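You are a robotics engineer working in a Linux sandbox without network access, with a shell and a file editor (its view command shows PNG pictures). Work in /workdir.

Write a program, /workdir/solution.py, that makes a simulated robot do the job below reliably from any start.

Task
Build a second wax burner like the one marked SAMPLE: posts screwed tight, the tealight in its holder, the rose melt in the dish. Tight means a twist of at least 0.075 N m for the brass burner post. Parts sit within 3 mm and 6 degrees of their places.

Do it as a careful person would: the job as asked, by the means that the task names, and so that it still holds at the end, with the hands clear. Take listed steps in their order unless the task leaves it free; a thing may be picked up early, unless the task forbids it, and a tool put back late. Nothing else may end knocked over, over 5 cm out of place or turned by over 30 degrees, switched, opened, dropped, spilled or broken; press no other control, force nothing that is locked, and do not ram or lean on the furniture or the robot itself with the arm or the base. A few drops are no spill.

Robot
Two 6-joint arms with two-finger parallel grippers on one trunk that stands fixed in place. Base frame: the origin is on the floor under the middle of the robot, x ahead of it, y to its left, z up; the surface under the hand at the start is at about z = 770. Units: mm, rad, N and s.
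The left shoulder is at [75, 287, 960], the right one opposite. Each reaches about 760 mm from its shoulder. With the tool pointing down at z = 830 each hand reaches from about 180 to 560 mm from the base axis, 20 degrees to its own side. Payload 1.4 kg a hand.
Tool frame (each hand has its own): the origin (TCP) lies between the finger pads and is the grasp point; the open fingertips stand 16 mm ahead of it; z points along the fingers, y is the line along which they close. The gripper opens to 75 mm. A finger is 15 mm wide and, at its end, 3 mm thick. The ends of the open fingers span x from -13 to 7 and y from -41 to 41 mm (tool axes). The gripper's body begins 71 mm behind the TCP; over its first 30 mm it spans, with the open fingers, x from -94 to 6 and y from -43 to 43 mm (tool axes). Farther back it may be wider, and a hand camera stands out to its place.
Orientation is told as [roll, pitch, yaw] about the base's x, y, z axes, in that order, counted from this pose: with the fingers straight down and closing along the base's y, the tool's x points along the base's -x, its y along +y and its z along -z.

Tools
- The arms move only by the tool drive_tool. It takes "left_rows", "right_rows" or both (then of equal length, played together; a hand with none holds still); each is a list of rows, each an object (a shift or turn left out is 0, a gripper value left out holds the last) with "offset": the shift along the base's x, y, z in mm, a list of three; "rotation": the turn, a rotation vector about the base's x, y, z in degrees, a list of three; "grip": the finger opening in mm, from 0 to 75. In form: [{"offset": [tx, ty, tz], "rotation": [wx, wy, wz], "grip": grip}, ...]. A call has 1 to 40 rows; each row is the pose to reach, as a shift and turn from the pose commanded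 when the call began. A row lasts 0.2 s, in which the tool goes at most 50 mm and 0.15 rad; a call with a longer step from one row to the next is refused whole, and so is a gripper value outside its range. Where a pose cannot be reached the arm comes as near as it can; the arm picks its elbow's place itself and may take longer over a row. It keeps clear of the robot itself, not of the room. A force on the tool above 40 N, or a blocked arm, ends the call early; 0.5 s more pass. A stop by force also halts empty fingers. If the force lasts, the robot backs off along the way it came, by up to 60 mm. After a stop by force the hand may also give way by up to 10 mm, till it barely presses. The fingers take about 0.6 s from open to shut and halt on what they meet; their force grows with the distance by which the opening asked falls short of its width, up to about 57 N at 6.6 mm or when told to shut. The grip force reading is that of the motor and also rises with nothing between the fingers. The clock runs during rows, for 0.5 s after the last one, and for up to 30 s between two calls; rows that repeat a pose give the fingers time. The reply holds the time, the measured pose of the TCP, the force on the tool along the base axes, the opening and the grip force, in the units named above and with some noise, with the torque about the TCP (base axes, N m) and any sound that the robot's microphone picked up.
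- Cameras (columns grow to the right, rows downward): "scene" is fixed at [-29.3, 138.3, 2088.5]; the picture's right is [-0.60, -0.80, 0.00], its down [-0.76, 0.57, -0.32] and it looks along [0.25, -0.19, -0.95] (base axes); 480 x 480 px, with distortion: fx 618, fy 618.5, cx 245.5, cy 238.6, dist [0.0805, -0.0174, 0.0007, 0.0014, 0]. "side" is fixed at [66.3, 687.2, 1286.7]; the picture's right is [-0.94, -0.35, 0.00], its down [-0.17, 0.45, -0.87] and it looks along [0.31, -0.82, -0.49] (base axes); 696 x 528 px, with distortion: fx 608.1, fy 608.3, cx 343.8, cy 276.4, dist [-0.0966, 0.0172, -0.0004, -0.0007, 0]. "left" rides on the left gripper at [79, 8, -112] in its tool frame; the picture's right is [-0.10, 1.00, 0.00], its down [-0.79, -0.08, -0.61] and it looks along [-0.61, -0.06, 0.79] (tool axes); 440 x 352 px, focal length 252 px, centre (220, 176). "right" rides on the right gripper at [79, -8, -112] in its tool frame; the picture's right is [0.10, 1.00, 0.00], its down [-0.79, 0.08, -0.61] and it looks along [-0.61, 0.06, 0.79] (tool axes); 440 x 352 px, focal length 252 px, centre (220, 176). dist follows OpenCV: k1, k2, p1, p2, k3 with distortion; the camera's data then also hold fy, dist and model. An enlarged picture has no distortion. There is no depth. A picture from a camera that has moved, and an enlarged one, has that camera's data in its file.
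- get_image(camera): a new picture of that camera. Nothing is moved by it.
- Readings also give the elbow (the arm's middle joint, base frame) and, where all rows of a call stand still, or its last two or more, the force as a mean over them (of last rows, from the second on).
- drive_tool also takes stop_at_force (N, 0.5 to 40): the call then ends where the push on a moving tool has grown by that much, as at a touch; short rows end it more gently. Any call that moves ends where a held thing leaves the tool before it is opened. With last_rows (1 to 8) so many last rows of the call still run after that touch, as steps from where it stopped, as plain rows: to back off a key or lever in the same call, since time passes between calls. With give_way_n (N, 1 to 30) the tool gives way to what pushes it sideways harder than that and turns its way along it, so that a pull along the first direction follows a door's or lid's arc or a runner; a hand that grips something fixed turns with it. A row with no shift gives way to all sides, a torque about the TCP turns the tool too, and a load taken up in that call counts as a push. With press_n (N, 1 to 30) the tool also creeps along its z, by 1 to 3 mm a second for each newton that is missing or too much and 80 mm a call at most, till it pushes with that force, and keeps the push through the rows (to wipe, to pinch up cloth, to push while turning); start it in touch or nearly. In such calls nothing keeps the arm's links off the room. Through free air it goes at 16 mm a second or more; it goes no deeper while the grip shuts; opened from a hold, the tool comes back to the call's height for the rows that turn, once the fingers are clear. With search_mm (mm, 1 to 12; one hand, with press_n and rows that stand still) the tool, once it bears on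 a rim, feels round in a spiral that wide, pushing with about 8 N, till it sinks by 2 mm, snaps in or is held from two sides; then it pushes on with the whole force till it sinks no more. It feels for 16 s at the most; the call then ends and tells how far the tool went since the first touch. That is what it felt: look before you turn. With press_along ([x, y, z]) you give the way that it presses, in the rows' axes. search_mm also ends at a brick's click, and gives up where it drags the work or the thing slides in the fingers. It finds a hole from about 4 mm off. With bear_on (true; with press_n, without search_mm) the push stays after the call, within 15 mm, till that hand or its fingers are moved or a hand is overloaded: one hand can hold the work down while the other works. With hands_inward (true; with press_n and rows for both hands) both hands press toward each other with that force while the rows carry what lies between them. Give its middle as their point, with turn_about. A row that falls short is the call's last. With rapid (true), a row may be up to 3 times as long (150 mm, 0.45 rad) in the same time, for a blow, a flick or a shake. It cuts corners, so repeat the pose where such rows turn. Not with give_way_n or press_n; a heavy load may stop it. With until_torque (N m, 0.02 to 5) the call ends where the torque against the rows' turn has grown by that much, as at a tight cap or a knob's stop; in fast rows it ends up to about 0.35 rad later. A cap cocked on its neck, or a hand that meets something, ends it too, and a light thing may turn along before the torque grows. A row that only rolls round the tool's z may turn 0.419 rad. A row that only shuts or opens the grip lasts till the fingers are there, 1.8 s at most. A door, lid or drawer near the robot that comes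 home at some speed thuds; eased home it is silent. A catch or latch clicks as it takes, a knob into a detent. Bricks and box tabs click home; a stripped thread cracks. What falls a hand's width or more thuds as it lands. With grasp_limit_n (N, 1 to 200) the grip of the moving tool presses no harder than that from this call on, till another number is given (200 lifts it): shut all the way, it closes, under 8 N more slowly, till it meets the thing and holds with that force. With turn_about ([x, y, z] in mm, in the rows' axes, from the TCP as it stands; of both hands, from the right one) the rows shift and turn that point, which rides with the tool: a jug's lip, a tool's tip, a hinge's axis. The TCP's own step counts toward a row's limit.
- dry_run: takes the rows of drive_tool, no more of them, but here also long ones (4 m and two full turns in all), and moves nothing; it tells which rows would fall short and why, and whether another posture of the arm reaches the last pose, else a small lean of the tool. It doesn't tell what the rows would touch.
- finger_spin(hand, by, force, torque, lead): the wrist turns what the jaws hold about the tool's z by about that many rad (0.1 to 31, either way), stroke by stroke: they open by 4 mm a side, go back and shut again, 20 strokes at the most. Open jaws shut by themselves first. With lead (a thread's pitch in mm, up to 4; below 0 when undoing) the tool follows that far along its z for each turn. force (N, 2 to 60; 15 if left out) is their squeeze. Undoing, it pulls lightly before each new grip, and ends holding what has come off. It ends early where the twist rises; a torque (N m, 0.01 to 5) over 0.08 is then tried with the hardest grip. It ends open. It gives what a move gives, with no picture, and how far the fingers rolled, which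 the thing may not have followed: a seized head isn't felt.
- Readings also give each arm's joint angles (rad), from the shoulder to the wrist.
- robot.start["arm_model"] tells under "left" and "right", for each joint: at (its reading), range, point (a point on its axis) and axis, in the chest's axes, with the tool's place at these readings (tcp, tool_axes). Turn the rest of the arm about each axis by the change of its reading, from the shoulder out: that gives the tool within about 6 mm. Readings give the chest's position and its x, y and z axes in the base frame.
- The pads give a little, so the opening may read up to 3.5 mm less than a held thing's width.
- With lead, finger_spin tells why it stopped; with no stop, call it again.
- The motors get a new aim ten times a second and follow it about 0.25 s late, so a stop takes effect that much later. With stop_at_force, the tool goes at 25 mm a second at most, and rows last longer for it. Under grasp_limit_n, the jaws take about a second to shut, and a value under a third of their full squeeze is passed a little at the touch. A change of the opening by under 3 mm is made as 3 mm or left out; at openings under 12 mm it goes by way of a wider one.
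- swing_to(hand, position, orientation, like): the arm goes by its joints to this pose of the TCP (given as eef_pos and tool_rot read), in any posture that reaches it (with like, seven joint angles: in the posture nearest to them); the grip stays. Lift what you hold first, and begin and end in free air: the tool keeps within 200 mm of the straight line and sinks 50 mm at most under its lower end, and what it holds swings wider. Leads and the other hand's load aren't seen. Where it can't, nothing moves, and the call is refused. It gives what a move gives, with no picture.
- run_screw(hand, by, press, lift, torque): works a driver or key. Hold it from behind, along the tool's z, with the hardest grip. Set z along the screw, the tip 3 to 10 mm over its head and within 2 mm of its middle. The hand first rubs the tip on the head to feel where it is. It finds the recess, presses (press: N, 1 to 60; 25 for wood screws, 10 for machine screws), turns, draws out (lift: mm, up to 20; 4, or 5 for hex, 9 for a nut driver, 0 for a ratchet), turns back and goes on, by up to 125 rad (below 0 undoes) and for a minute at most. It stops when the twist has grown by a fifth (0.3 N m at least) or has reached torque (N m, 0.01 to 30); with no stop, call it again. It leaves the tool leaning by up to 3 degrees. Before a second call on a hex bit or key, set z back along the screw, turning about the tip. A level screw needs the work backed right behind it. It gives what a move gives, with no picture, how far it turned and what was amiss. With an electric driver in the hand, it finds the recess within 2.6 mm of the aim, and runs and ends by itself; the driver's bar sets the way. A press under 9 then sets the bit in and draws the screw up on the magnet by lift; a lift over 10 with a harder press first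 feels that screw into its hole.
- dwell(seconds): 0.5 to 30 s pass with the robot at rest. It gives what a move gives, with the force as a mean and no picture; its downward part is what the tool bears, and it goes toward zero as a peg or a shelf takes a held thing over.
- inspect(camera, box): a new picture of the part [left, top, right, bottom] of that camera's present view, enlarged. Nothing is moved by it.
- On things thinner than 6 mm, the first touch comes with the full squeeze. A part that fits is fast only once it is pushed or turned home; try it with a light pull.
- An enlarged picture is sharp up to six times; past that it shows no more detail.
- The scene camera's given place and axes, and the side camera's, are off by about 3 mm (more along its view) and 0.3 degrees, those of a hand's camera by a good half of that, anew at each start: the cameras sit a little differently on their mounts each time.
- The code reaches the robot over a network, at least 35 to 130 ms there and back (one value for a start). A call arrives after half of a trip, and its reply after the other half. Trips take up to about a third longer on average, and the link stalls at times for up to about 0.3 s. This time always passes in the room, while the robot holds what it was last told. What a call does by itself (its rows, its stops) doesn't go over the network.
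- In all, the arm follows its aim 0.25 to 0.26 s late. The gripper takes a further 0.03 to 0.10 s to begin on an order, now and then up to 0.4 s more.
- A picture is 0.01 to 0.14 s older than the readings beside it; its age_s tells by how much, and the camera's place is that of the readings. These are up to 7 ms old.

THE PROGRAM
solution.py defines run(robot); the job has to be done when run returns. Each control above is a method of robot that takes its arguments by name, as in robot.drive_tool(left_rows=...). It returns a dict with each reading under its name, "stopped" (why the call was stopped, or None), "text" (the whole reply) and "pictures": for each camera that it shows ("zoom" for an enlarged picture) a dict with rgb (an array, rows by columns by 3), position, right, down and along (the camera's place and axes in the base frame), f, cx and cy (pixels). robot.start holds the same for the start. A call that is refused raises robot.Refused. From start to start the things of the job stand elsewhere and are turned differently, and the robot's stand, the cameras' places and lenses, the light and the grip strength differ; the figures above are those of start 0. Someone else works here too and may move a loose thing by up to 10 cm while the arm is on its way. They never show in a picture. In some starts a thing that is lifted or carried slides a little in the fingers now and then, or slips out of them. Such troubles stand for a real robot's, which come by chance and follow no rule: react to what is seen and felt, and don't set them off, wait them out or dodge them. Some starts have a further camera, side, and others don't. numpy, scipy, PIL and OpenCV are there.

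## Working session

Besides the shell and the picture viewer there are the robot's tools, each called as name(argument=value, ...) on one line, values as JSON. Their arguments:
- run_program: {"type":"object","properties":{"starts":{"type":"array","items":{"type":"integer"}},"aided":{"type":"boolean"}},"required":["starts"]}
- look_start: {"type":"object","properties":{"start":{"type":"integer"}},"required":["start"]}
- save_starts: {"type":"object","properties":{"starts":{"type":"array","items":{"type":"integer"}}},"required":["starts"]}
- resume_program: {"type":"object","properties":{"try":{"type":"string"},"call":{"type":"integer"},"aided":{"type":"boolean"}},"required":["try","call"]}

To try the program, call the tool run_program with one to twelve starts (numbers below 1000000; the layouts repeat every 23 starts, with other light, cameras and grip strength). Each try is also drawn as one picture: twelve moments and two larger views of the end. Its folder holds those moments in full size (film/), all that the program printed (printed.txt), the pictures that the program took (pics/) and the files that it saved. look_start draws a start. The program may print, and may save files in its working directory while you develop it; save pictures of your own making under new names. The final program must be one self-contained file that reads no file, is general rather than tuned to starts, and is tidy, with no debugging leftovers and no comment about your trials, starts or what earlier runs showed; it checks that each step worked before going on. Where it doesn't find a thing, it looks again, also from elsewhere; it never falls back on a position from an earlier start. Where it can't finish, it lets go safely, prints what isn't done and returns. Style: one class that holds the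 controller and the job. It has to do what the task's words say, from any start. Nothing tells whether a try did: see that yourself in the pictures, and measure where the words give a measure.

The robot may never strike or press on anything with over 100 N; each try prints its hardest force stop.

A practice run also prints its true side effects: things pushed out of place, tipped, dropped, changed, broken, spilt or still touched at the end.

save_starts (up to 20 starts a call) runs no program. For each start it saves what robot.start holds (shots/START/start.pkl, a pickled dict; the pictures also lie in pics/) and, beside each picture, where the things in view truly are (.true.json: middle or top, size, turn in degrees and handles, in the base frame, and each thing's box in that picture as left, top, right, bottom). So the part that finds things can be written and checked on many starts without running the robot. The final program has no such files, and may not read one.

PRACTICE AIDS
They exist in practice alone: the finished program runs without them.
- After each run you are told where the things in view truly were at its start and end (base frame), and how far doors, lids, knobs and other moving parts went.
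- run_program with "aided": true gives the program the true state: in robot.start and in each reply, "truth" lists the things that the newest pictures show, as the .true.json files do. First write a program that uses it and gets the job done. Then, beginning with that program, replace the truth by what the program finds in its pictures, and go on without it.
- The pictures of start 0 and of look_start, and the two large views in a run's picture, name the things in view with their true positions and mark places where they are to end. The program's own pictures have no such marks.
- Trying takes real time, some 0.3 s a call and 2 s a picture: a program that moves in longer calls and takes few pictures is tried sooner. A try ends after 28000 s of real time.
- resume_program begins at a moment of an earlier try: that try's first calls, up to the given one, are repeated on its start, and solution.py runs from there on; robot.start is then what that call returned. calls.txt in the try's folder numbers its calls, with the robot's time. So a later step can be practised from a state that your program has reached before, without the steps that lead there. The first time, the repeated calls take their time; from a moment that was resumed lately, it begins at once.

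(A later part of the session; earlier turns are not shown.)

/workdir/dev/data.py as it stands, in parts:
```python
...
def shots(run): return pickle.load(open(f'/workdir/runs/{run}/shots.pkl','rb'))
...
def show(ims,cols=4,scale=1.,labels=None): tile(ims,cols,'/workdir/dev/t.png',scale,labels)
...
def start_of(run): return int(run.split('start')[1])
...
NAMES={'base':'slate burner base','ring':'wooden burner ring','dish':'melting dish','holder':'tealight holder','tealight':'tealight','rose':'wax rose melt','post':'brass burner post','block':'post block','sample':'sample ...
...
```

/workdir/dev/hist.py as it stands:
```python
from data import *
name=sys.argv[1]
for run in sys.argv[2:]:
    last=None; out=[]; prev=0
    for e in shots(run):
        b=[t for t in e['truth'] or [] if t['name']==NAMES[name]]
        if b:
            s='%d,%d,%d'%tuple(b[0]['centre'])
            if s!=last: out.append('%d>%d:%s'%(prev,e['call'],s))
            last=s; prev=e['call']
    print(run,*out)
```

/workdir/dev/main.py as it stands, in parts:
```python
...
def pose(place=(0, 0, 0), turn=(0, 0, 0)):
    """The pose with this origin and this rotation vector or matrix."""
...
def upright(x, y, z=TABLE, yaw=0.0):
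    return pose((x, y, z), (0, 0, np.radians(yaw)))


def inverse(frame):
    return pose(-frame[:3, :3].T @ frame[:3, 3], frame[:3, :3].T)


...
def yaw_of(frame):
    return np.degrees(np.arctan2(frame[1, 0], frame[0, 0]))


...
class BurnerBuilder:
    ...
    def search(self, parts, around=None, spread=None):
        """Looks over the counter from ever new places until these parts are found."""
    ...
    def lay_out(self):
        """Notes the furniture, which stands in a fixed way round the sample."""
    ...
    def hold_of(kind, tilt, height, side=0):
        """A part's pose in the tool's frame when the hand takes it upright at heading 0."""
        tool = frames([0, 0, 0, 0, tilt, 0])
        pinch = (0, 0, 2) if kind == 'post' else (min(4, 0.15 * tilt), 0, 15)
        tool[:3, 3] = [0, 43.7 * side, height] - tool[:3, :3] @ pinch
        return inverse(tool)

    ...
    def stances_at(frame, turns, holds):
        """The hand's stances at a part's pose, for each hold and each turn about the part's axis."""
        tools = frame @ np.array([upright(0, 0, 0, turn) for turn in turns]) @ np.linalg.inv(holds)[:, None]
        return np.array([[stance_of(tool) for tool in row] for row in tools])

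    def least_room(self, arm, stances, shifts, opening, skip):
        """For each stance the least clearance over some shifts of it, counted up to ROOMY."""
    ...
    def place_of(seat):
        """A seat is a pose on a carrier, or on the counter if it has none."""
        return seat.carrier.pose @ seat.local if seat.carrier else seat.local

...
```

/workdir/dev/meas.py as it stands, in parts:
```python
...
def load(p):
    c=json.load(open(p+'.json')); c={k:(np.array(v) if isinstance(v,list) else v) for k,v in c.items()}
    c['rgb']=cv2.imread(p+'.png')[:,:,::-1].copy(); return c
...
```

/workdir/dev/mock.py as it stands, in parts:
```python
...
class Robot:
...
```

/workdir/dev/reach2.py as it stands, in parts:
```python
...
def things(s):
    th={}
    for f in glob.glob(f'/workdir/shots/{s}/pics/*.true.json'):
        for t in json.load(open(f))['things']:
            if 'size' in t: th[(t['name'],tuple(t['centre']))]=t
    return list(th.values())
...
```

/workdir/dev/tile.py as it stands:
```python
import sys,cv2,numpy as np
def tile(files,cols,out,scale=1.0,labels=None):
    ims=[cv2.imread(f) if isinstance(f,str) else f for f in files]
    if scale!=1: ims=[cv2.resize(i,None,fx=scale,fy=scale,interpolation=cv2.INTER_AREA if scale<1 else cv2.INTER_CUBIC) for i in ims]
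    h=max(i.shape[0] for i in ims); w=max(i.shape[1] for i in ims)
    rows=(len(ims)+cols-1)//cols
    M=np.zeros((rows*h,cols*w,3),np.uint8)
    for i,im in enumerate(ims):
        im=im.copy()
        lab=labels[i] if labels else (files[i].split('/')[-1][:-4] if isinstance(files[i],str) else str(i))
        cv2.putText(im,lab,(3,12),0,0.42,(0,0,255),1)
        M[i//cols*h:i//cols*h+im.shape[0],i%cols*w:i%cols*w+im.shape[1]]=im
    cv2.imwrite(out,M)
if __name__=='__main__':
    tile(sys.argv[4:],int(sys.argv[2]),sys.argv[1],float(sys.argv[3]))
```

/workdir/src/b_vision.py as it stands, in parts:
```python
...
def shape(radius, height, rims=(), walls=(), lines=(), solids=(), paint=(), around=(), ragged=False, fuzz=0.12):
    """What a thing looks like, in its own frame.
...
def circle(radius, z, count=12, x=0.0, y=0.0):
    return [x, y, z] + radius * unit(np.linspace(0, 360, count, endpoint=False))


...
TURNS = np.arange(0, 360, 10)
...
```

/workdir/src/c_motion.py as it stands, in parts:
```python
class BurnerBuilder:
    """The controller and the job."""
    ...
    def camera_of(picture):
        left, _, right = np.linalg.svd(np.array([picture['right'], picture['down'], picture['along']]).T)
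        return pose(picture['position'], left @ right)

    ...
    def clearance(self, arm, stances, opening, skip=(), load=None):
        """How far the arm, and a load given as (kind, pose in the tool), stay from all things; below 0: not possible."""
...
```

```bash
cd /workdir; dev/brief 033_start231 033_start232 033_start235 033_start239 | grep -v -E "^ plan|^[0-9]+ [0-9]+s (pick|search)" | cut -c1-130 | head -150
```

```text
== 033_start231
89 136s draw_base_forward
143 252s install holder
168 293s put left seat:base
 lower 191 True [ 1.8 -2.9 2.2] drop 0.0 [-1.7, 1.7, 3.6]
 s 198 holder None 
198 !!! install Trouble(the holder does not show in its place)
237 !!! search Trouble(not found: holder)
275 !!! search Trouble(not found: holder)
313 !!! search Trouble(not found: holder)
351 !!! search Trouble(not found: holder)
389 !!! search Trouble(not found: holder)
Traceback (most recent call last):
<run_path>.Trouble: not found: holder

== 033_start232
69 120s draw_base_forward
69 120s set_aside tealight 
82 138s put left seat:[331.17 207.1 ]
 lower 104 True [-0.6 0.1 0.9] drop 0.0 [0.3, 0.5, -1]
161 285s install holder
172 301s put right seat:base
 lower 189 True [1.3 2.4 3.2] drop 1.7 [-3.2, -3.3, 3.9]
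 s 195 holder None 
195 !!! install Trouble(the holder does not show in its place)
235 !!! search Trouble(not found: holder)
274 !!! search Trouble(not found: holder)
312 !!! search Trouble(not found: holder)
350 !!! search Trouble(not found: holder)
388 !!! search Trouble(not found: holder)
Traceback (most recent call last):
<run_path>.Trouble: not found: holder

== 033_start235
80 136s draw_base_forward
132 254s install holder
154 288s put right seat:base
 lower 172 True [1.5 1.6 3.2] drop 0.3 [-0.9, -2.1, 3.4]
 s 179 holder (([ 1.2, -0.1, 2.1]), 2.3) [-1. -1.1 -0.1]
179 !!! install Trouble(the holder does not sit right)
179 326s install holder
200 !!! measure_hold Trouble(the holder does not show in the fingers)
200 360s install holder
200 360s put left seat:base
 lower 224 True [ 1.2 -0.3 -0.7] drop 0.0 [-2.6, 2, 0.8]
 s 231 holder None 
231 !!! install Trouble(the holder does not show in its place)
275 !!! search Trouble(not found: holder)
316 !!! search Trouble(not found: holder)
356 !!! search Trouble(not found: holder)
Traceback (most recent call last):
<run_path>.Trouble: not found: holder

== 033_start239
72 128s draw_base_forward
124 236s install holder
138 256s put right seat:base
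 lower 156 True [1.6 1.7 3.6] drop 0.0 [-1.9, 0, 6.5]
 s 162 holder None 
162 !!! install Trouble(the holder does not show in its place)
203 !!! search Trouble(not found: holder)
244 !!! search Trouble(not found: holder)
284 !!! search Trouble(not found: holder)
324 !!! search Trouble(not found: holder)
364 !!! search Trouble(not found: holder)
Traceback (most recent call last):
<run_path>.Trouble: not found: holder
```

```bash
cd /workdir; for r in 231 232 235 239; do echo == $r; dev/lg runs/033_start$r | sed 's/array//g' | awk '/install holder/{p=1} p{print} /!!! install/{exit}' | cut -c1-150; done; cd dev; python3 hist.py base 033_start231 033_start232 033_start235 033_start239;  python3 hist.py holder 033_start231 033_start232 033_start235 033_start239
```

```text
== 231
143 252s install holder
143 252s pick holder seat:base
 . 147 l holder Mz 0.03 0.78 0.78 1.00 [ 0.5 -0.7 0.2] -0.0
 ~ 150 z812 [ 0.3 -0.7 0.3] [3.8, -5.4, -0.7]
 . 151 l holder Mz 0.07 0.76 0.76 1.00 [ 2.2 -0.1 0.7] -0.0
 ~ 163 z793 [-0.7 1.2 -2.1] [0.5, -1.1, -0.8]
 plan left [ 396. -125. 791. -50. 20. 0.] [ 0. 0. 48.] 32 
 clasp 164 holder 46.5
 h 168 holder [ 5.3 0.2 22.1] ax [-0.35 0. -0.94] m0.78 lean 0.2 [ 2.4 -0.4 0.8] open 46.5
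168 293s put left seat:base
 ~ 171 z849 [ 0.5 -0.4 2. ] [1.3, -0.6, 0.5]
 . 172 l base Mz -0.02 0.81 0.81 0.61 [ 1.1 -0.7 1.3] -65.3
 h 173 holder [ 6.6 0.2 27.2] ax [-0.36 0. -0.93] m0.74 lean 0.1 [ 1.5 0.4 -0.2] open 46.2
 ~ 178 z855 [-0.1 0.7 0.1] [-1.2, -0.1, -0.9]
 ~ 181 z828 [ 0.1 -0.4 0. ] [0.1, 0.7, -1]
 . 182 l base Mz -0.04 0.83 0.83 0.79 [ 0.4 -1.9 1.1] -65.5
 h 183 holder [ 6.8 0.2 26.9] ax [-0.36 -0. -0.93] m0.77 lean 0.6 [ 1. -1. -0.9] open 46.2
 ~ 186 z827 [ 0.2 0.5 -0.5] [0.7, -1.2, 0.2]
 ~ 190 z824 [ 1. -1. -0.1] [-0.4, 0.8, -0.3]
 lower 191 True [ 1.8 -2.9 2.2] drop 0.0 [-1.7, 1.7, 3.6]
 ~ 195 z818 [-1.2 0.2 -1.6] [-1, 2, -1]
 . 197 l base Mz 0.02 0.68 0.68 0.88 [ 0.9 -0.8 1.3] -65.4
 s 198 holder None 
198 !!! install Trouble(the holder does not show in its place)
== 232
161 285s install holder
161 285s pick holder seat:base
 . 164 r holder Mz -0.01 0.85 0.85 1.00 [ 0.1 -1. 0.1] 0.0
 ~ 165 z811 [ 0.2 -0.6 0. ] [-0.2, 0, 0.9]
 . 166 r holder Mz -0.04 0.80 0.80 1.00 [-0.3 -0.5 0.1] -0.0
 ~ 167 z792 [0.4 0.4 0. ] [-0.1, -0.2, 3.3]
 plan right [ 323. -179. 792. 20. 20. 0.] [ 0. 0. 48.] 32 
 clasp 168 holder 46.5
 h 172 holder [ 5. -0.1 19.9] ax [-0.35 0. -0.94] m0.84 lean 1.0 [-0.5 -0.7 -0.1] open 46.5
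172 301s put right seat:base
 ~ 175 z846 [ 0.2 1.2 -0.2] [1.7, 0.2, -0.2]
 . 176 r base Mz 0.0 0.82 0.82 0.59 [-0.2 0.9 1.4] -45.7
 h 177 holder [ 5.1 -0.1 19.9] ax [-0.35 0. -0.94] m0.77 lean 0.3 [-0.9 -0.4 0.8] open 46.5
 ~ 178 z847 [ 0. 0.2 -1.2] [1.3, 1.4, -1.3]
 ~ 180 z820 [ 0.3 -0.3 1.3] [-1.2, -0.8, 0.9]
 . 181 r base Mz -0.01 0.81 0.81 0.66 [ 0.8 -0. 1.1] -45.8
 h 182 holder [ 5.1 -0.1 19.8] ax [-0.35 0.01 -0.94] m0.86 lean 0.4 [ 0.1 -2.4 0.3] open 46.5
 ~ 187 z820 [-0.5 0.2 -0.1] [-0.2, -0.2, -1.3]
 ~ 188 z817 [0.3 0.5 1. ] [-2.3, -0.3, 0.3]
 lower 189 True [1.3 2.4 3.2] drop 1.7 [-3.2, -3.3, 3.9]
 ~ 192 z813 [ 0.5 0.5 -1. ] [1.1, 0.7, -0.9]
 . 194 r base Mz 0.01 0.69 0.69 0.88 [0.7 0.4 1.2] -45.7
 s 195 holder None 
195 !!! install Trouble(the holder does not show in its place)
== 235
132 254s install holder
132 254s pick holder seat:base
 . 135 r holder Mz 0.0 0.87 0.87 1.00 [ 0.8 -0.3 0.2] 0.0
 ~ 141 z812 [ 0.3 -0.6 -0.6] [0.9, 0, -0.3]
 . 142 r holder Mz 0.0 0.78 0.78 1.00 [1.2 0.4 0.2] 0.0
 ~ 149 z792 [ 0.6 -0.1 0.3] [2.7, -1.3, -0.8]
 plan right [ 517. -399. 793. -10. 20. -0.] [ 0. 0. 48.] 32 
 clasp 150 holder 46.4
 h 154 holder [ 7. -0.1 20.9] ax [-0.35 -0.01 -0.94] m0.78 lean 0.6 [ 0.4 -0.2 0.5] open 46.4
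154 288s put right seat:base
 ~ 159 z848 [ 0.3 -0.3 0.2] [-1.1, -1.2, -1.4]
 . 160 r base Mz 0.05 0.81 0.81 0.61 [0.1 0.6 1.2] 77.5
 h 161 holder [ 7.1 -0.1 20.7] ax [-0.36 -0.01 -0.93] m0.78 lean 0.3 [-0. -1.1 0.3] open 46.4
 ~ 162 z849 [-0.1 0.1 -0.8] [-1.1, -0.6, -1]
 ~ 164 z822 [-0.4 0.5 -0.5] [-0.7, -0.7, 0.2]
 . 165 r base Mz -0.01 0.86 0.86 0.71 [ 0.6 -0. 0.7] 77.4
 h 166 holder [ 7.2 -0.1 20.5] ax [-0.35 -0. -0.94] m0.84 lean 0.7 [-0.5 -1.1 0.3] open 46.4
 ~ 170 z821 [ 0.1 -0.3 -1.2] [1, 0.8, -0.1]
 ~ 171 z818 [-0.1 -0.2 -0.5] [0.2, 0.6, -0.7]
 lower 172 True [1.5 1.6 3.2] drop 0.3 [-0.9, -2.1, 3.4]
 ~ 176 z812 [ 0. -0.9 -2. ] [1, 0.4, 0.2]
 . 178 r base Mz -0.03 0.70 0.70 0.88 [0.5 0. 1.3] 77.4
 s 179 holder (([ 1.2, -0.1, 2.1]), 2.3) [-1. -1.1 -0.1]
179 !!! install Trouble(the holder does not sit right)
== 239
124 236s install holder
124 236s pick holder seat:base
 . 127 r holder Mz 0.01 0.82 0.82 1.00 [-0.4 1.5 0. ] 0.0
 ~ 128 z811 [0.5 0.1 2. ] [-5.5, -1.2, 0.1]
 . 129 r holder Mz 0.01 0.76 0.76 1.00 [-1. 1.1 -0.2] 0.0
 ~ 133 z792 [0.2 0. 0. ] [-0.5, -0.1, -0.8]
 plan right [ 455. -202. 792. 10. 20. 0.] [ 0. 0. 48.] 32 
 clasp 134 holder 47.0
 h 138 holder [ 6.1 0. 22.2] ax [-0.35 -0. -0.94] m0.74 lean 0.4 [-0.9 0. -0.3] open 47.0
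138 256s put right seat:base
 ~ 140 z849 [-0.8 0.7 0.4] [4.3, 3.1, -0.2]
 . 141 r base Mz -0.03 0.77 0.77 0.76 [0.7 0.6 1. ] -18.9
 h 142 holder [ 6.1 0. 22. ] ax [-0.36 -0.01 -0.93] m0.77 lean 0.5 [-0.6 -0.5 1.5] open 47.0
 ~ 145 z849 [-0.5 0. 0.2] [-1.2, 0.1, -0.7]
 ~ 147 z822 [ 0.5 -0.4 0.6] [2.3, 2.2, -0.1]
 . 148 r base Mz -0.04 0.88 0.88 0.67 [1. 0.2 0.8] -19.0
 h 149 holder [ 6.2 0.1 21.9] ax [-0.35 -0.01 -0.94] m0.84 lean 0.4 [ 0.1 -0.9 1.2] open 47.0
 ~ 151 z822 [ 0.2 0.4 -0.1] [0, 0.4, -0.4]
 ~ 155 z819 [ 0.3 0.6 -0.2] [0.4, 0.3, -0.5]
 lower 156 True [1.6 1.7 3.6] drop 0.0 [-1.9, 0, 6.5]
 ~ 159 z813 [-0.3 0.4 -1.1] [0.6, -0.4, -0.3]
 . 161 r base Mz -0.01 0.68 0.68 0.83 [1. 0.3 1.2] -18.9
 s 162 holder None 
162 !!! install Trouble(the holder does not show in its place)
033_start231 0>1:470,59,784 98>108:389,65,784
033_start232 0>1:528,-26,784 115>127:333,-36,784
033_start235 0>1:448,0,784 87>97:382,-48,784
033_start239 0>1:421,-89,784 81>90:364,-106,784
033_start231 0>1:396,-128,777 151>168:396,-129,794 168>172:389,63,830 173>182:389,65,808 183>197:389,61,796
033_start232 0>1:325,-178,777 166>172:324,-178,791 172>176:334,-34,832 177>181:333,-33,808 182>194:335,-34,796
033_start235 0>1:517,-400,777 142>154:517,-400,790 154>160:382,-47,833 161>165:382,-46,806 166>178:384,-46,796 187>200:384,-47,811 200>204:384,-46,834 204>205:385,-47,834 205>212:385,-48,809 212>213:385,-48,808 213>230:385,-49,796
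033_start239 0>1:458,-203,777 129>138:458,-202,791 138>141:365,-104,833 141>142:365,-104,832 142>148:365,-105,806 149>161:367,-104,796
```

```bash
cd /workdir; dev/brief 033_start238 033_start243 033_start244 | grep -v -E "^ plan|^[0-9]+ [0-9]+s (search)" | cut -c1-200 | head -150
```

```text
== 033_start238
71 121s draw_base_forward
129 245s install holder
129 245s pick holder seat:base
141 264s put right seat:base
 lower 153 True [1.7 0.8 4. ] drop 1.1 [0.2, -0.6, 3.6]
 s 160 holder (([1.4, 0.6, 1.7]), 1.4) [-0.5 -0.6 -0.6]
160 291s mount_post 
160 291s pick post 1 seat:base
173 310s put right seat:base
 stud 203 0.16
204 !!! put Trouble(the post 1 does not go into its place)
204 351s mount_post 
204 351s put right seat:base
209 !!! put Trouble(the place for the post 1 has shifted)
209 357s mount_post 
209 357s put right seat:base
 stud 227 0.95
 stud 230 0.58 sunk 4.8 aside 0.2 r -6.8 0.0
235 426s screw post 1 
3.6 3.2 2.8 2.3 1.9 1.7 2.2 1.9 1.8 1.1 0.8 
 STOP 312 stopped in row 15 (left hand): the torque grew by the amount asked; the commanded pose is now the measured one [-0.05, -0.07, -0.1] [-0.5, 0.7, 0.4]
-0.0 
315 654s mount_post 
315 654s pick post 2 seat:base
327 671s put left seat:base
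 stud 337 0.86
 stud 342 1.00 sunk 5.2 aside 0.0 r -5.3 0.0
347 700s screw post 2 
3.5 3.4 3.0 2.6 2.4 1.8 1.5 1.2 0.9 0.5 0.1 -0.3 
 STOP 439 stopped in row 4 (left hand): the torque grew by the amount asked; the commanded pose is now the measured one [-0.09, 0.04, -0.08] [1.5, -0.1, -0.4]
-0.5 
442 945s mount_post 
442 945s pick post 3 seat:base
453 961s put left seat:base
 stud 475 0.95
 stud 479 0.98 sunk 5.1 aside 0.1 r -5.3 0.0
484 1008s screw post 3 
3.6 3.1 2.7 2.3 2.2 1.6 1.3 0.8 0.4 -0.0 -0.5 
 STOP 576 stopped in row 9 (left hand): the torque grew by the amount asked; the commanded pose is now the measured one [0.07, 0.01, -0.05] [-0.8, -0.2, 0.4]
-0.8 
579 1249s install tealight
579 1249s set_aside tealight seat:holder
579 1249s pick tealight seat:[331.52 -89.81]
597 1272s put right seat:[331.52 -89.81]
 lower 616 True [-0.1 0. 0.8] drop 0.0 [0.5, 1.7, -0.2]
620 1303s pick tealight seat:holder
633 1322s put left seat:holder
633 !!! put Trouble(the tealight cannot be put down as it is held)
633 1322s install tealight
633 1322s put left seat:holder
633 !!! put Trouble(the tealight cannot be put down as it is held)
633 1322s install tealight
633 1322s put left seat:holder
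633 !!! put Trouble(the tealight cannot be put down as it is held)
633 1322s install tealight
633 1322s put left seat:holder
633 !!! put Trouble(the tealight cannot be put down as it is held)
633 1322s install tealight
633 1322s put left seat:holder
633 !!! put Trouble(the tealight cannot be put down as it is held)
633 1322s install tealight
633 1322s put left seat:holder
633 !!! put Trouble(the tealight cannot be put down as it is held)
Traceback (most recent call last):
<run_path>.Trouble: the tealight cannot be put down as it is held

== 033_start243
92 153s draw_base_forward
92 153s set_aside tealight 
92 153s pick tealight seat:[ 461.77 -380.18]
104 170s put right seat:[ 461.77 -380.18]
 lower 118 True [0.2 0. 2.2] drop 0.0 [0.6, -0.2, 0.3]
123 196s set_aside ring 
123 196s pick ring seat:[ 642.27 -339.68]
136 214s put right seat:[ 642.27 -339.68]
 lower 157 True [-0. -0.1 2.6] drop 0.0 [-0.1, -0.2, 0.5]
162 250s set_aside dish 
162 250s pick dish seat:[668.02 146.07]
178 275s put left seat:[668.02 146.07]
 lower 208 True [ 1.3 -0.2 1.8] drop 0.0 [-3.3, 0.8, -0.1]
289 513s install holder
289 513s set_aside holder seat:base
289 !!! set_aside Trouble(there is no free spot for the holder)
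289 513s install holder
289 513s set_aside holder seat:base
289 !!! set_aside Trouble(there is no free spot for the holder)
289 513s install holder
289 513s set_aside holder seat:base
289 !!! set_aside Trouble(there is no free spot for the holder)
289 513s install holder
289 513s set_aside holder seat:base
289 !!! set_aside Trouble(there is no free spot for the holder)
289 513s install holder
289 513s set_aside holder seat:base
289 !!! set_aside Trouble(there is no free spot for the holder)
289 513s install holder
289 513s set_aside holder seat:base
289 !!! set_aside Trouble(there is no free spot for the holder)
Traceback (most recent call last):
<run_path>.Trouble: there is no free spot for the holder

== 033_start244
82 122s draw_base_forward
82 122s set_aside holder 
82 122s pick holder seat:[314.96 109.71]
96 143s put right seat:[314.96 109.71]
 STOP 97 stopped in row 5 (right hand): the held thing left the tool; the commanded pose is now the measured one [-0.06, 0.06, 0] [3.4, 2.4, -0.5]
97 !!! go Trouble(the right arm was stopped: stopped in row 5 (right hand): the held thing left the tool; the commanded pose is now the measured one)
104 160s draw_base_forward
104 160s set_aside tealight 
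104 160s pick tealight seat:[ 312.46 -312.79]
123 190s put right seat:[ 312.46 -312.79]
 lower 147 True [0.3 0.3 0.5] drop 0.0 [0.7, -0.4, -0.7]
182 274s set_aside holder 
182 274s pick holder seat:[314.96 109.71]
197 304s put left seat:[314.96 109.71]
 lower 215 True [0.1 0.1 2. ] drop 0.0 [-1.2, 0.9, -0.2]
273 472s install holder
273 472s pick holder seat:base
290 501s put left seat:base
 STOP 291 stopped in row 10 (left hand): the held thing left the tool; the commanded pose is now the measured one [0.02, 0.04, -0.04] [2, -1.8, 0.3]
291 !!! go Trouble(the left arm was stopped: stopped in row 10 (left hand): the held thing left the tool; the commanded pose is now the measured one)
330 !!! search Trouble(not found: holder)
368 !!! search Trouble(not found: holder)
406 !!! search Trouble(not found: holder)
444 !!! search Trouble(not found: holder)
482 !!! search Trouble(not found: holder)
Traceback (most recent call last):
<run_path>.Trouble: not found: holder
```

```bash
cd /workdir; dev/brief 033_start240 033_start241 | grep -v -E "^ plan|^[0-9]+ [0-9]+s (search|pick|put|screw)|^ stud [0-9]+ [0-9.]+$" | cut -c1-200 | head -150
```

```text
== 033_start240
81 134s draw_base_forward
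132 244s install holder
 lower 163 True [-0.4 0.7 0.9] drop 2.2 [-0.9, 2.3, 1.6]
 s 170 holder (([ 0. , 0.1, -0. ]), 0.4) [-0.4 0.8 1.3]
170 302s mount_post 
 stud 206 0.90 sunk 5.2 aside 0.0 r -6.0 0.0
3.3 2.9 2.4 1.9 1.6 1.2 0.8 0.4 0.0 -0.4 -0.5 
 STOP 308 stopped in row 10 (right hand): the torque grew by the amount asked; the commanded pose is now the measured on [0.02, 0.03, -0.01] [0.4, 0.9, 0.4]
-0.5 
311 659s mount_post 
316 !!! reach Trouble(the block is not where it was)
323 683s mount_post 
 stud 361 0.92 sunk 5.2 aside 0.1 r -5.7 0.0
3.6 3.3 3.0 2.7 2.3 1.9 1.7 1.2 0.9 0.6 0.1 
 STOP 448 stopped in row 3 (left hand): the torque grew by the amount asked; the commanded pose is now the measured one [0, 0.03, -0.02] [0.5, -0.4, -0.4]
-0.9 
451 978s mount_post 
 stud 487 0.78 sunk 5.1 aside 0.0 r -4.8 0.0
3.5 3.0 2.5 2.1 1.9 1.5 1.2 0.6 0.3 -0.1 
584 !!! screw Trouble(the base is not where it was)
591 1291s mount_post 
-0.8 
 STOP 608 stopped in row 2 (right hand): the torque grew by the amount asked; the commanded pose is now the measured one [-0.19, 0.17, -0.09] [-1.2, -1, 0.8]
-0.5 
611 1324s install tealight
 lower 657 True [-0.4 -0.2 3.1] drop 1.7 [-2.7, -1.8, 0.2]
 s 664 tealight (([-1.2, 1. , 1.7]), 1.5) [-0.1 -0.2 2.7]
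664 1395s install ring
 lower 697 True [ 0.2 0.4 -0.6] drop 0.0 [1.6, 1.1, 2.1]
 s 703 ring (([ 0.2, 0. , -0.1]), 0.1) [ 1.3 -1.5 -0.4]
703 1452s install dish
 lower 746 True [ 0.6 -1.3 0.4] drop 0.0 [-0.8, 1.6, 0.1]
 s 752 dish (([-0.4, -0.4, -0.3]), 0.3) [-0.5 1.8 0.5]
752 1523s install rose
 lower 785 True [-0.2 -0.2 0.9] drop 0.0 [-5.4, 5.5, -1.4]
 s 794 rose (([-1.6, -1.7, 1.6]), 4.6) [-0.6 -0.5 2.2]
794 !!! install Trouble(the rose does not sit right)
794 1577s install rose
 lower 827 True [-0.3 -0. 2.5] drop 0.0 [-1.2, -2, 0.4]
 s 836 rose (([ 1.9, -2.3, 1.6]), 4.9) [-0.2 0.5 1.4]
836 !!! install Trouble(the rose does not sit right)
836 1631s install rose
 lower 867 True [-0.4 -0. 1.2] drop 0.0 [0.3, -0.1, 0.5]
 s 876 rose (([-0.1, -2.7, 1.7]), 4.7) [ 1.2 -1.6 0.8]
876 !!! install Trouble(the rose does not sit right)
876 1679s install rose
 lower 908 True [-0.4 -0. 1.3] drop 0.0 [0.3, 0.5, 0.9]
 s 917 rose (([ 3.7, -1.7, 1.8]), 4.5) [-2.3 1.6 1.4]
917 !!! install Trouble(the rose does not sit right)
917 1731s install rose
 lower 958 True [-0.1 0.5 1.4] drop 0.0 [0.6, 1.8, 0.8]
 s 967 rose (([ 0.5, -2.8, 0.1]), 0.3) [-0.3 -0.7 2.1]
967 !!! install Trouble(the rose does not sit right)
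967 1792s install rose
991 !!! put Trouble(the rose cannot be put down as it is held)
Traceback (most recent call last):
<run_path>.Trouble: the rose cannot be put down as it is held

== 033_start241
81 131s draw_base_forward
81 131s set_aside tealight 
 lower 110 True [ 0.2 -0.4 1.9] drop 0.0 [0.7, 0.4, 0.2]
165 288s install holder
171 !!! reach Trouble(the holder is not where it was)
178 312s install holder
 lower 213 True [-0.6 -0.4 0.1] drop 0.0 [-0.3, -0.6, 3.5]
 s 220 holder (([-1. , 0.1, 1.1]), 0.7) [-0.5 -1. 1.6]
220 439s mount_post 
 stud 251 0.00 sunk 5.6 aside 0.2 r -6.7 1.0
3.4 3.0 2.6 2.2 1.7 1.3 1.0 0.6 0.1 -0.5 -0.5 
 STOP 355 stopped in row 5 (right hand): the torque grew by the amount asked; the commanded pose is now the measured one [0.1, 0.15, 0.03] [-0.6, -1.1, 0]
-0.5 
358 766s mount_post 
 stud 390 0.00 sunk 5.6 aside 0.2 r -6.4 0.0
3.4 2.8 2.4 2.2 2.0 2.1 1.9 1.6 1.2 0.9 0.5 
 STOP 479 stopped in row 9 (left hand): the torque grew by the amount asked; the commanded pose is now the measured one [0.02, 0.07, -0.07] [0.5, 1, -1.2]
-0.7 
482 1063s mount_post 
 stud 520 0.00 sunk 5.4 aside 0.1 r -6.0 0.0
3.6 3.2 2.7 2.4 2.1 1.7 1.2 0.8 0.4 0.1 -0.4 
 STOP 618 stopped in row 6 (right hand): the torque grew by the amount asked; the commanded pose is now the measured one [0.06, 0.09, -0.07] [-1.8, -3.1, -0.3]
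-0.6 
621 1376s install tealight
 lower 658 True [ 0.2 -1.2 1.7] drop 1.4 [1.1, 1.4, -0.1]
 s 665 tealight (([ 1. , -0.6, -0.1]), 0.2) [ 0.7 -0.4 0.7]
665 1434s install ring
 lower 686 True [-0.7 -0.6 -0.2] drop 0.0 [1.1, 0.4, 1.9]
 s 692 ring (([ 0.1, -0. , 0.2]), 0.1) [ 1. 0.7 -0. ]
692 1476s install dish
 lower 720 True [ 1.3 -0.8 0.5] drop 0.0 [-0.8, 1.1, 2.2]
 s 727 dish (([ 1. , 0.2, -0.3]), 0.2) [-0.1 1.7 0.1]
727 1532s install rose
 lower 758 True [0.5 0.3 2.5] drop 0.0 [-2.4, 2.9, -1.1]
 s 766 rose (([ 2. , -1.4, 1.6]), 4.8) [ 0.4 -0.3 1.7]
766 !!! install Trouble(the rose does not sit right)
766 1580s install rose
 lower 806 True [-0.2 0.1 2.7] drop 0.0 [1.4, 1, 0.4]
 s 814 rose (([1.5, 2.3, 1.6]), 4.8) [0.6 1.4 1.5]
814 !!! install Trouble(the rose does not sit right)
814 1643s install rose
 lower 849 True [ 0.3 -0.7 2.3] drop 0.0 [0.7, -0.7, 0.6]
 s 858 rose (([ 2.4, -2.3, 1.6]), 4.8) [-1.5 0.4 1.4]
858 !!! install Trouble(the rose does not sit right)
858 1701s install rose
 lower 889 True [-0.3 0.1 2.7] drop 0.0 [1.8, 1.3, -0.6]
 s 898 rose (([-1.6, 5.1, 1.8]), 4.6) [0.1 2.4 0.8]
898 !!! install Trouble(the rose does not sit right)
898 1755s install rose
 STOP 923 stopped in row 4 (right hand): the held thing left the tool; the commanded pose is now the measured one [-0.04, -0.03, -0.02] [0.8, 2, 0.8]
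923 !!! go Trouble(the right arm was stopped: stopped in row 4 (right hand): the held thing left the tool; the commanded pose is now the measured one)
979 !!! search Trouble(not found: rose)
Traceback (most recent call last):
<run_path>.Trouble: not found: rose
```

```bash
cd /workdir/dev; cat > t9.py <<'EOF'
from data import *
import re
def moves(run): return pickle.load(open(f'/workdir/runs/{run}/moves.pkl','rb'))
for run,a,b in (('033_start244',90,98),('033_start244',285,292),('033_start241',915,924),('033_start231',164,171)):
    print(run)
    for c,k,r in moves(run):
        if a<=c<=b:
            h='left' if 'left_rows' in k else 'right'; rows=k[h+'_rows']
            print(' ',c,h[0],len(rows),np.round(rows[-1].get('offset',[0,0,0])),r[h+'_eef_pos'],r[h+'_opening'],r[h+'_finger_force'],r['clock'],[v for n,v in r.items() if 'sound' in n])
S={}
for run in sorted(glob.glob('/workdir/runs/033*/moves.pkl')):
    run=run.split('/')[-2]; M=moves(run); print(run,len(shots(run)),len(M),[(c,l) for c,k,r in M for l in r['text'].split('\n') if re.search('sound|thud|crack|click',l)])
print(M[-1][2]['text'])
EOF
python3 t9.py; python3 hist.py holder 033_start244; python3 hist.py rose 033_start240 033_start241
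```

```text
033_start244
  90 r 4 [2. 1. 4.] [434.4, -70.6, 792.9] 68.0 0.0 135.4 []
  91 r 4 [1. 0. 2.] [434.6, -70.9, 793.8] 68.0 0.1 136.8 []
  92 r 1 [0 0 0] [435.6, -70.8, 796.7] 46.3 21.0 138.9 []
  93 r 2 [ 0. -0.  5.] [434.8, -71.2, 797.9] 46.3 21.5 139.9 []
  94 r 3 [1. 0. 8.] [435.6, -71.8, 805.3] 46.3 21.4 141.2 []
  95 r 2 [0. 1. 5.] [437.7, -69.5, 812.9] 46.3 21.3 142.6 []
  97 r 15 [-126.  182.   15.] [407.8, -26.0, 852.4] 6.1 0.0 145.8 []
  98 r 7 [  1.  -0. 125.] [407.2, -26.2, 973.4] 0.0 11.6 147.9 []
033_start244
  285 l 4 [ 1. -0.  1.] [309.8, 103.9, 797.1] 67.9 0.0 495.9 []
  286 l 1 [0 0 0] [310.4, 104.6, 797.3] 46.4 21.3 497.9 []
  287 l 2 [0. 0. 5.] [308.2, 105.5, 798.5] 46.4 21.2 499.0 []
  288 l 3 [ 2. -1.  8.] [310.5, 103.5, 807.2] 46.4 20.7 500.2 []
  289 l 2 [-0.  1.  4.] [310.2, 104.8, 811.1] 46.4 20.7 501.2 []
  291 l 16 [  23. -241.   44.] [326.5, -33.9, 855.3] 5.4 0.0 505.3 []
  292 l 7 [  1.   0. 124.] [327.9, -32.8, 973.0] 0.0 17.8 507.4 []
033_start241
  915 r 4 [-2. -2. -3.] [341.2, 5.8, 918.0] 45.0 0.0 1779.2 []
  916 r 4 [-1. -3. -3.] [342.2, 4.7, 917.8] 45.0 0.1 1780.5 []
  917 r 1 [0 0 0] [344.9, 4.2, 901.8] 27.8 7.2 1783.2 []
  918 r 2 [ 0. -0.  5.] [344.2, 4.3, 901.9] 27.8 7.4 1784.1 []
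  919 r 3 [ 1. -0.  9.] [343.0, 1.8, 903.6] 27.7 6.3 1785.3 []
  920 r 4 [ 2.  2. 12.] [340.9, -0.3, 907.6] 27.4 4.1 1786.7 []
  922 r 5 [-4. -4. 47.] [323.3, -26.4, 938.0] 24.0 20.2 1789.7 []
  923 r 4 [13. 22. 16.] [334.8, -9.3, 952.6] 0.0 19.7 1791.8 []
  924 r 3 [ 0. -0. 28.] [335.1, -10.0, 977.9] 0.0 19.8 1793.0 []
033_start231
  164 l 1 [0 0 0] [387.6, -136.9, 805.3] 46.5 22.3 289.7 []
  165 l 2 [0. 0. 5.] [386.6, -135.7, 805.1] 46.5 21.9 290.7 []
  166 l 3 [ 1. -1. 10.] [388.4, -136.7, 813.5] 46.5 22.4 291.8 []
  167 l 2 [-1.  0.  6.] [387.4, -137.9, 821.8] 46.5 22.5 292.8 []
  169 l 13 [ -5. 196.  34.] [382.8, 58.2, 857.5] 46.2 20.1 296.4 []
  170 l 4 [ 0. -0. -2.] [383.0, 57.7, 857.8] 46.2 20.9 297.8 []
  171 l 4 [-0.  0. -2.] [383.2, 57.8, 857.5] 46.2 20.8 299.1 []
033_start230 214 651 []
033_start231 171 218 []
033_start232 161 227 []
033_start235 138 218 []
033_start238 163 470 []
033_start239 166 198 []
033_start240 249 742 []
033_start241 272 707 [(923, 'heard: thud, thud')]
033_start243 90 199 []
033_start244 178 304 []
033_start245 211 629 []
clock: 1654.9
left_eef_pos: [268.2, 402.4, 981.4]
left_tool_rot: [0.042, -0.246, -0.019]
left_force: [-0.9, -1.0, -0.1]
left_wrist_torque: [0.05, 0.01, 0.02]
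left_opening: 74.6
left_finger_force: 0.1
left_joint angles: [-0.426, -0.225, 0.0, 2.004, 1.122, 1.504, -0.433]
left_elbow: [24.9, 284.1, 1217.0]
right_eef_pos: [268.8, -402.2, 982.5]
right_tool_rot: [-0.021, -0.264, -0.05]
right_force: [-0.8, 0.8, 0.5]
right_wrist_torque: [-0.04, 0.03, 0.0]
right_opening: 75.0
right_finger_force: 0.2
right_joint angles: [-0.443, -0.23, 0.0, 2.005, 1.114, 1.491, -0.379]
right_elbow: [23.9, -282.9, 1216.9]
left joints allow a turn about the tool's z of: [1.571, -2.618]
chest position: [0.1, 0.1, 959.9]
chest axes: [[1.0, 0.0, 0.0], [0.0, 1.0, 0.0], [0.0, 0.0, 1.0]]
033_start244 0>1:438,-73,777 87>96:439,-71,793 96>101:426,-53,777 158>180:423,-47,777 191>197:423,-47,792 197>202:315,110,803 202>209:315,110,784 209>223:316,110,777 280>290:315,109,791 290>295:321,2,789
033_start240 0>1:393,225,787 757>770:392,224,800 770>774:388,-54,940 775>778:390,-55,906 779>793:391,-55,896 802>809:391,-55,910 809>812:390,-55,941 813>819:389,-54,906 820>835:390,-54,896 842>852:390,-55,910 852>855:389,-56,941 856>860:389,-54,908 861>875:390,-54,896 882>889:391,-55,910 889>892:389,-54,941 893>899:388,-54,906 900>916:391,-53,896 923>933:388,-50,910 933>936:389,-53,942 937>948:389,-53,907 949>966:390,-53,896 974>991:397,-53,896
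033_start241 0>1:327,189,787 732>738:327,189,800 738>742:343,-3,940 743>748:342,-3,906 749>765:343,-4,896 773>790:346,-12,907 790>794:345,-5,940 795>799:343,-4,907 799>800:343,-4,906 800>813:345,-5,896 821>827:346,-4,910 827>831:343,-4,941 832>837:343,-3,906 838>857:346,-5,896 865>873:349,-6,910 873>876:345,-3,940 877>882:344,-3,905 883>897:346,-1,896 904>921:333,-12,900 921>927:55,-171,63
```

```bash
cd /workdir/dev; cat >> data.py <<'EOF'
def builder(run,call):
    """the whole builder as it was at a call"""
    import mock
    L=shots(run); e=[e for e in L if e['call']<=call][-1]; j=BurnerBuilder(mock.Robot(start_of(run)))
    j.parts={n:Record(**vars(p)) for n,p in e['parts'].items()}
    for p in j.parts.values(): p.carrier=p.carrier and j.parts[p.carrier]
    j.base=j.parts['base']; j.work=j.base.pose
    for a in j.arms:
        old=[x['arm'] for x in L if x['call']<=call and x['arm'].name==a.name][-1]
        for k in('errors','hold','woods','mount','eye','opening'): setattr(a,k,getattr(old,k))
        a.load=old.load and j.parts[old.load] if e['arm'].name==a.name else None
    j.lay_out(); return j
EOF
cat > t9.py <<'EOF'
from data import *
j=builder('033_start238',578)
print([(n,p.pose[:3,3].round(),round(yaw_of(p.pose))) for n,p in j.parts.items() if p.pose is not None])
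p=j.parts['tealight']; seat=Record(carrier=j.parts['holder'],local=upright(0,0,5))
holds,c=j.holds('tealight'); puts=j.stances_at(j.place_of(seat),TURNS,holds)
for arm in j.arms:
    room=j.least_room(arm,puts,[(0,0,r) for r in np.linspace(0,112,5)],47,{'counter','tealight','holder','base'})
    print(arm.name,[(round(r.max(),1),puts[i,r.argmax(),3:5].round()) for i,r in enumerate(room)])
j=builder('033_start243',289)
print([(n,p.pose[:3,3].round(),round(yaw_of(p.pose))) for n,p in j.parts.items() if p.pose is not None])
p=j.parts['holder']; holds=np.array([j.hold_of('holder',t,7) for t in (30,40,45,50,55)]); picks=j.stances_at(p.pose,TURNS,holds)
for arm in j.arms:
    print(arm.name,arm.errors[6:9])
    for skip in ({'counter','holder'},set(j.parts)|{'counter'},set(j.parts)|set(j.furniture)-{'jug'}):
        room=j.clearance(arm,picks,68,skip); print('  ',[(round(r.max(),1),picks[i,r.argmax(),3:5].round()) for i,r in enumerate(room)])
EOF
python3 t9.py | sed 's/array//g;s/np.float64//g'
```

```text
[('sample', ([ 632., -227.,  770.]), 0), ('base', ([371., 102., 771.]), -27), ('block', ([546., 149., 769.]), 58), ('holder', ([372., 101., 787.]), -27), ('post 1', ([412.,  80., 791.]), -27), ('post 2', ([369., 147., 791.]), -27), ('post 3', ([332.,  77., 791.]), -27), ('tealight', ([ 321., -313.,  770.]), 0), ('ring', ([ 404., -192.,  770.]), 5), ('dish', ([560., -73., 770.]), 0), ('rose', ([444., 162., 770.]), 0)]
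left [((3.9), ([-147.,    3.])), ((5.6), ([-27.,   3.])), ((-3.1), ([13., 15.])), ((-3.1), ([13., 15.])), ((-2.0), ([13., 28.])), ((-2.0), ([13., 28.])), ((-1.4), ([33., 40.])), ((-0.2), ([33., 40.]))]
right [((-0.3), ([-37.,   3.])), ((-0.3), ([-37.,   3.])), ((-2.8), ([103.,  15.])), ((-2.7), ([103.,  15.])), ((-2.0), ([13., 28.])), ((-2.0), ([13., 28.])), ((-1.4), ([33., 40.])), ((-0.2), ([33., 40.]))]
[('sample', ([ 782., -177.,  771.]), 0), ('base', ([ 488., -216.,  770.]), -73), ('block', ([518., 225., 770.]), 85), ('holder', ([697.,  18., 770.]), 0), ('post 1', ([513., 170., 776.]), 85), ('post 2', ([518., 225., 776.]), 85), ('post 3', ([523., 280., 776.]), 85), ('tealight', ([ 462., -380.,  770.]), 0), ('ring', ([ 642., -340.,  770.]), 0), ('dish', ([668., 146., 770.]), 0), ('rose', ([650., 269., 770.]), 0)]
left [2.91 2.6  0.36]
   [((-99.0), ([-0., 30.])), ((-99.0), ([-0., 40.])), ((-99.0), ([-0., 45.])), ((-3.6), ([-20.,  50.])), ((34.1), ([-20.,  55.]))]
   [((-99.0), ([-0., 30.])), ((-99.0), ([-0., 40.])), ((-99.0), ([-0., 45.])), ((-3.6), ([-20.,  50.])), ((43.6), ([-20.,  55.]))]
   [((-99.0), ([-0., 30.])), ((-99.0), ([-0., 40.])), ((-99.0), ([-0., 45.])), ((-3.6), ([-20.,  50.])), ((43.6), ([-20.,  55.]))]
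right [-5.16 -0.6  -1.68]
   [((-99.0), ([-0., 30.])), ((-99.0), ([-0., 40.])), ((-99.0), ([-0., 45.])), ((-99.0), ([-0., 50.])), ((-99.0), ([-0., 55.]))]
   [((-99.0), ([-0., 30.])), ((-99.0), ([-0., 40.])), ((-99.0), ([-0., 45.])), ((-99.0), ([-0., 50.])), ((-99.0), ([-0., 55.]))]
   [((-99.0), ([-0., 30.])), ((-99.0), ([-0., 40.])), ((-99.0), ([-0., 45.])), ((-99.0), ([-0., 50.])), ((-99.0), ([-0., 55.]))]
```

```bash
cd /workdir/dev; cat > t9.py <<'EOF'
from data import *
from reach2 import things
for n in range(23):
    T=things(n); out=''
    for k in ('base','holder','tealight','ring','dish','rose','block'):
        t=[t for t in T if t['name']==NAMES[k]]
        out+=f" {k[:2]} "+('%d,%d/%d'%(*t[0]['centre'][:2],min(np.hypot(t[0]['centre'][0]-60,t[0]['centre'][1]-s*300) for s in (1,-1))) if t else '-')
    print(n,out)
EOF
python3 t9.py; python3 - <<'EOF'
import cv2
a=cv2.imread('/workdir/start0/pics/000_side.png'); print(a.shape)
cv2.imwrite('/workdir/dev/t.png',cv2.resize(a[60:400,200:696],None,fx=2,fy=2,interpolation=cv2.INTER_CUBIC))
EOF
```

```text
0  ba 434,-13/471 ho 306,-214/260 te 335,-394/290 ri 435,-230/381 di 305,49/350 ro 361,286/301 bl 565,45/565
1  ba 470,59/475 ho 396,-128/377 te 553,-251/495 ri 523,-111/500 di 453,200/405 ro 371,374/319 bl 611,266/552
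2  ba 528,-26/542 ho 325,-178/291 te 323,-16/387 ri 438,-205/389 di 346,99/349 ro 594,184/546 bl 434,208/385
3  ba 405,9/451 ho 547,82/533 te 339,-244/284 ri 462,-147/430 di 336,205/291 ro 472,370/417 bl 449,193/403
4  ba 497,5/527 ho 367,73/381 te 367,-3/427 ri 442,-246/385 di 371,165/339 ro 285,173/258 bl 511,245/454
5  ba 448,0/490 ho 517,-400/467 te 537,-143/502 ri 411,-234/357 di 579,120/549 ro 699,149/656 bl 432,210/382
6  ba 446,18/478 ho 407,-330/348 te 331,-119/325 ri 455,-199/407 di 306,176/275 ro 547,321/487 bl 432,229/378
7  ba 480,51/488 ho 310,-96/322 te 355,-219/305 ri 465,-156/429 di 337,78/354 ro 433,419/391 bl 434,262/375
8  ba 412,-28/444 ho 284,-23/356 te 319,-313/259 ri 404,-193/360 di 561,-73/550 ro 443,163/406 bl -
9  ba 421,-89/418 ho 458,-203/409 te 564,-108/539 ri 437,-359/381 di 452,56/461 ro 300,66/335 bl -
10  ba 421,-38/446 ho 501,97/485 te 391,-188/349 ri 517,-235/461 di 409,98/403 ro 393,225/341 bl 638,132/601
11  ba 416,-45/437 ho 561,-99/539 te 349,-153/324 ri 440,-261/381 di 301,86/322 ro 327,189/289 bl 477,152/442
12  ba 406,24/442 ho 299,14/372 te 345,-314/285 ri 379,-146/354 di 392,185/351 ro 372,282/312 bl 584,188/535
13  ba 547,29/557 ho 699,17/698 te 470,-273/410 ri 581,-215/527 di 463,-151/429 ro 649,271/589 bl 520,226/465
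14  ba 587,-173/542 ho 438,-73/440 te 398,-218/347 ri 439,-342/381 di 319,2/394 ro 402,156/371 bl 485,100/469
15  ba 546,-92/528 ho 377,-115/367 te 321,-371/270 ri 364,-252/307 di 331,74/352 ro 523,38/531 bl 425,139/398
16  ba 339,-46/377 ho 513,-97/496 te 309,-249/254 ri 429,-226/376 di 344,110/341 ro 342,199/299 bl 537,104/515
17  ba 568,46/567 ho 399,20/439 te 378,-220/327 ri 506,-175/463 di 373,150/347 ro 591,345/532 bl 446,298/386
18  ba 425,-53/440 ho 318,-264/260 te 318,-191/280 ri 434,-220/382 di 283,-4/370 ro 512,223/458 bl 365,198/321
19  ba 461,45/475 ho 333,82/349 te 436,-245/380 ri 444,-103/431 di 322,-5/394 ro 457,387/406 bl 408,215/358
20  ba 489,27/508 ho 356,-85/365 te 320,-164/293 ri 434,-264/375 di 324,155/301 ro 335,325/276 bl 482,258/424
21  ba 504,-67/501 ho 378,92/379 te 349,-174/315 ri 504,-319/444 di 354,-63/377 ro 387,246/331 bl 514,124/486
22  ba 409,25/444 ho 330,-137/315 te 302,-26/365 ri 407,-271/348 di 465,-132/438 ro 364,219/314 bl 448,213/397
(528, 696, 3)
```

View /workdir/dev/t.png

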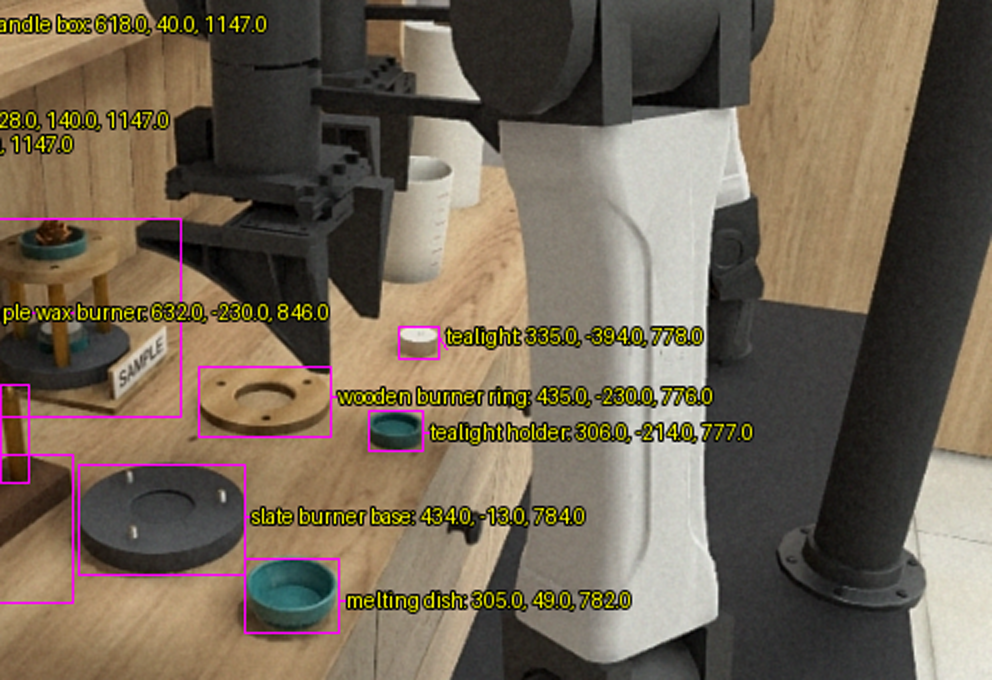

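```bash
cd /workdir; ls runs/033_start245/film | head -20; cd dev; python3 - <<'EOF'
from data import *
import mock,json
ims=[];lab=[]
for n in range(23):
    r=mock.Robot(n); P=r.start['pictures']
    if 'side' not in P: continue
    j=BurnerBuilder(r); s=P['side']; C=j.camera_of(s)
    for h in ('left',):
        c=np.array(P[h]['position']); rv=inverse(C)
        u=cv2.projectPoints(np.array([c,c+[-24,0,0],c+[0,0,-24]]),cv2.Rodrigues(rv[:3,:3])[0],rv[:3,3],np.array([[s['f'],0,s['cx']],[0,s.get('fy',s['f']),s['cy']],[0,0,1]]),np.array(s.get('dist',[0]*5),float))[0][:,0]
        x,y=u[0].astype(int)
        if 50<x<s['rgb'].shape[1]-50 and 50<y<s['rgb'].shape[0]-50:
            im=cv2.resize((255*(s['rgb'][y-50:y+50,x-50:x+50,::-1]/255)**.55).astype(np.uint8),None,fx=3,fy=3,interpolation=cv2.INTER_CUBIC)
            for p in u: cv2.circle(im,tuple(((p-[x-50,y-50])*3).astype(int)),2,(0,0,255),-1)
            ims.append(im); lab.append(str(n))
show(ims[:8],4,1.,lab[:8])
EOF
```

```text
00_0s.png
01_51s.png
02_95s.png
03_160s.png
04_247s.png
05_386s.png
06_541s.png
07_746s.png
08_926s.png
09_1149s.png
10_1346s.png
11_1655s.png
```

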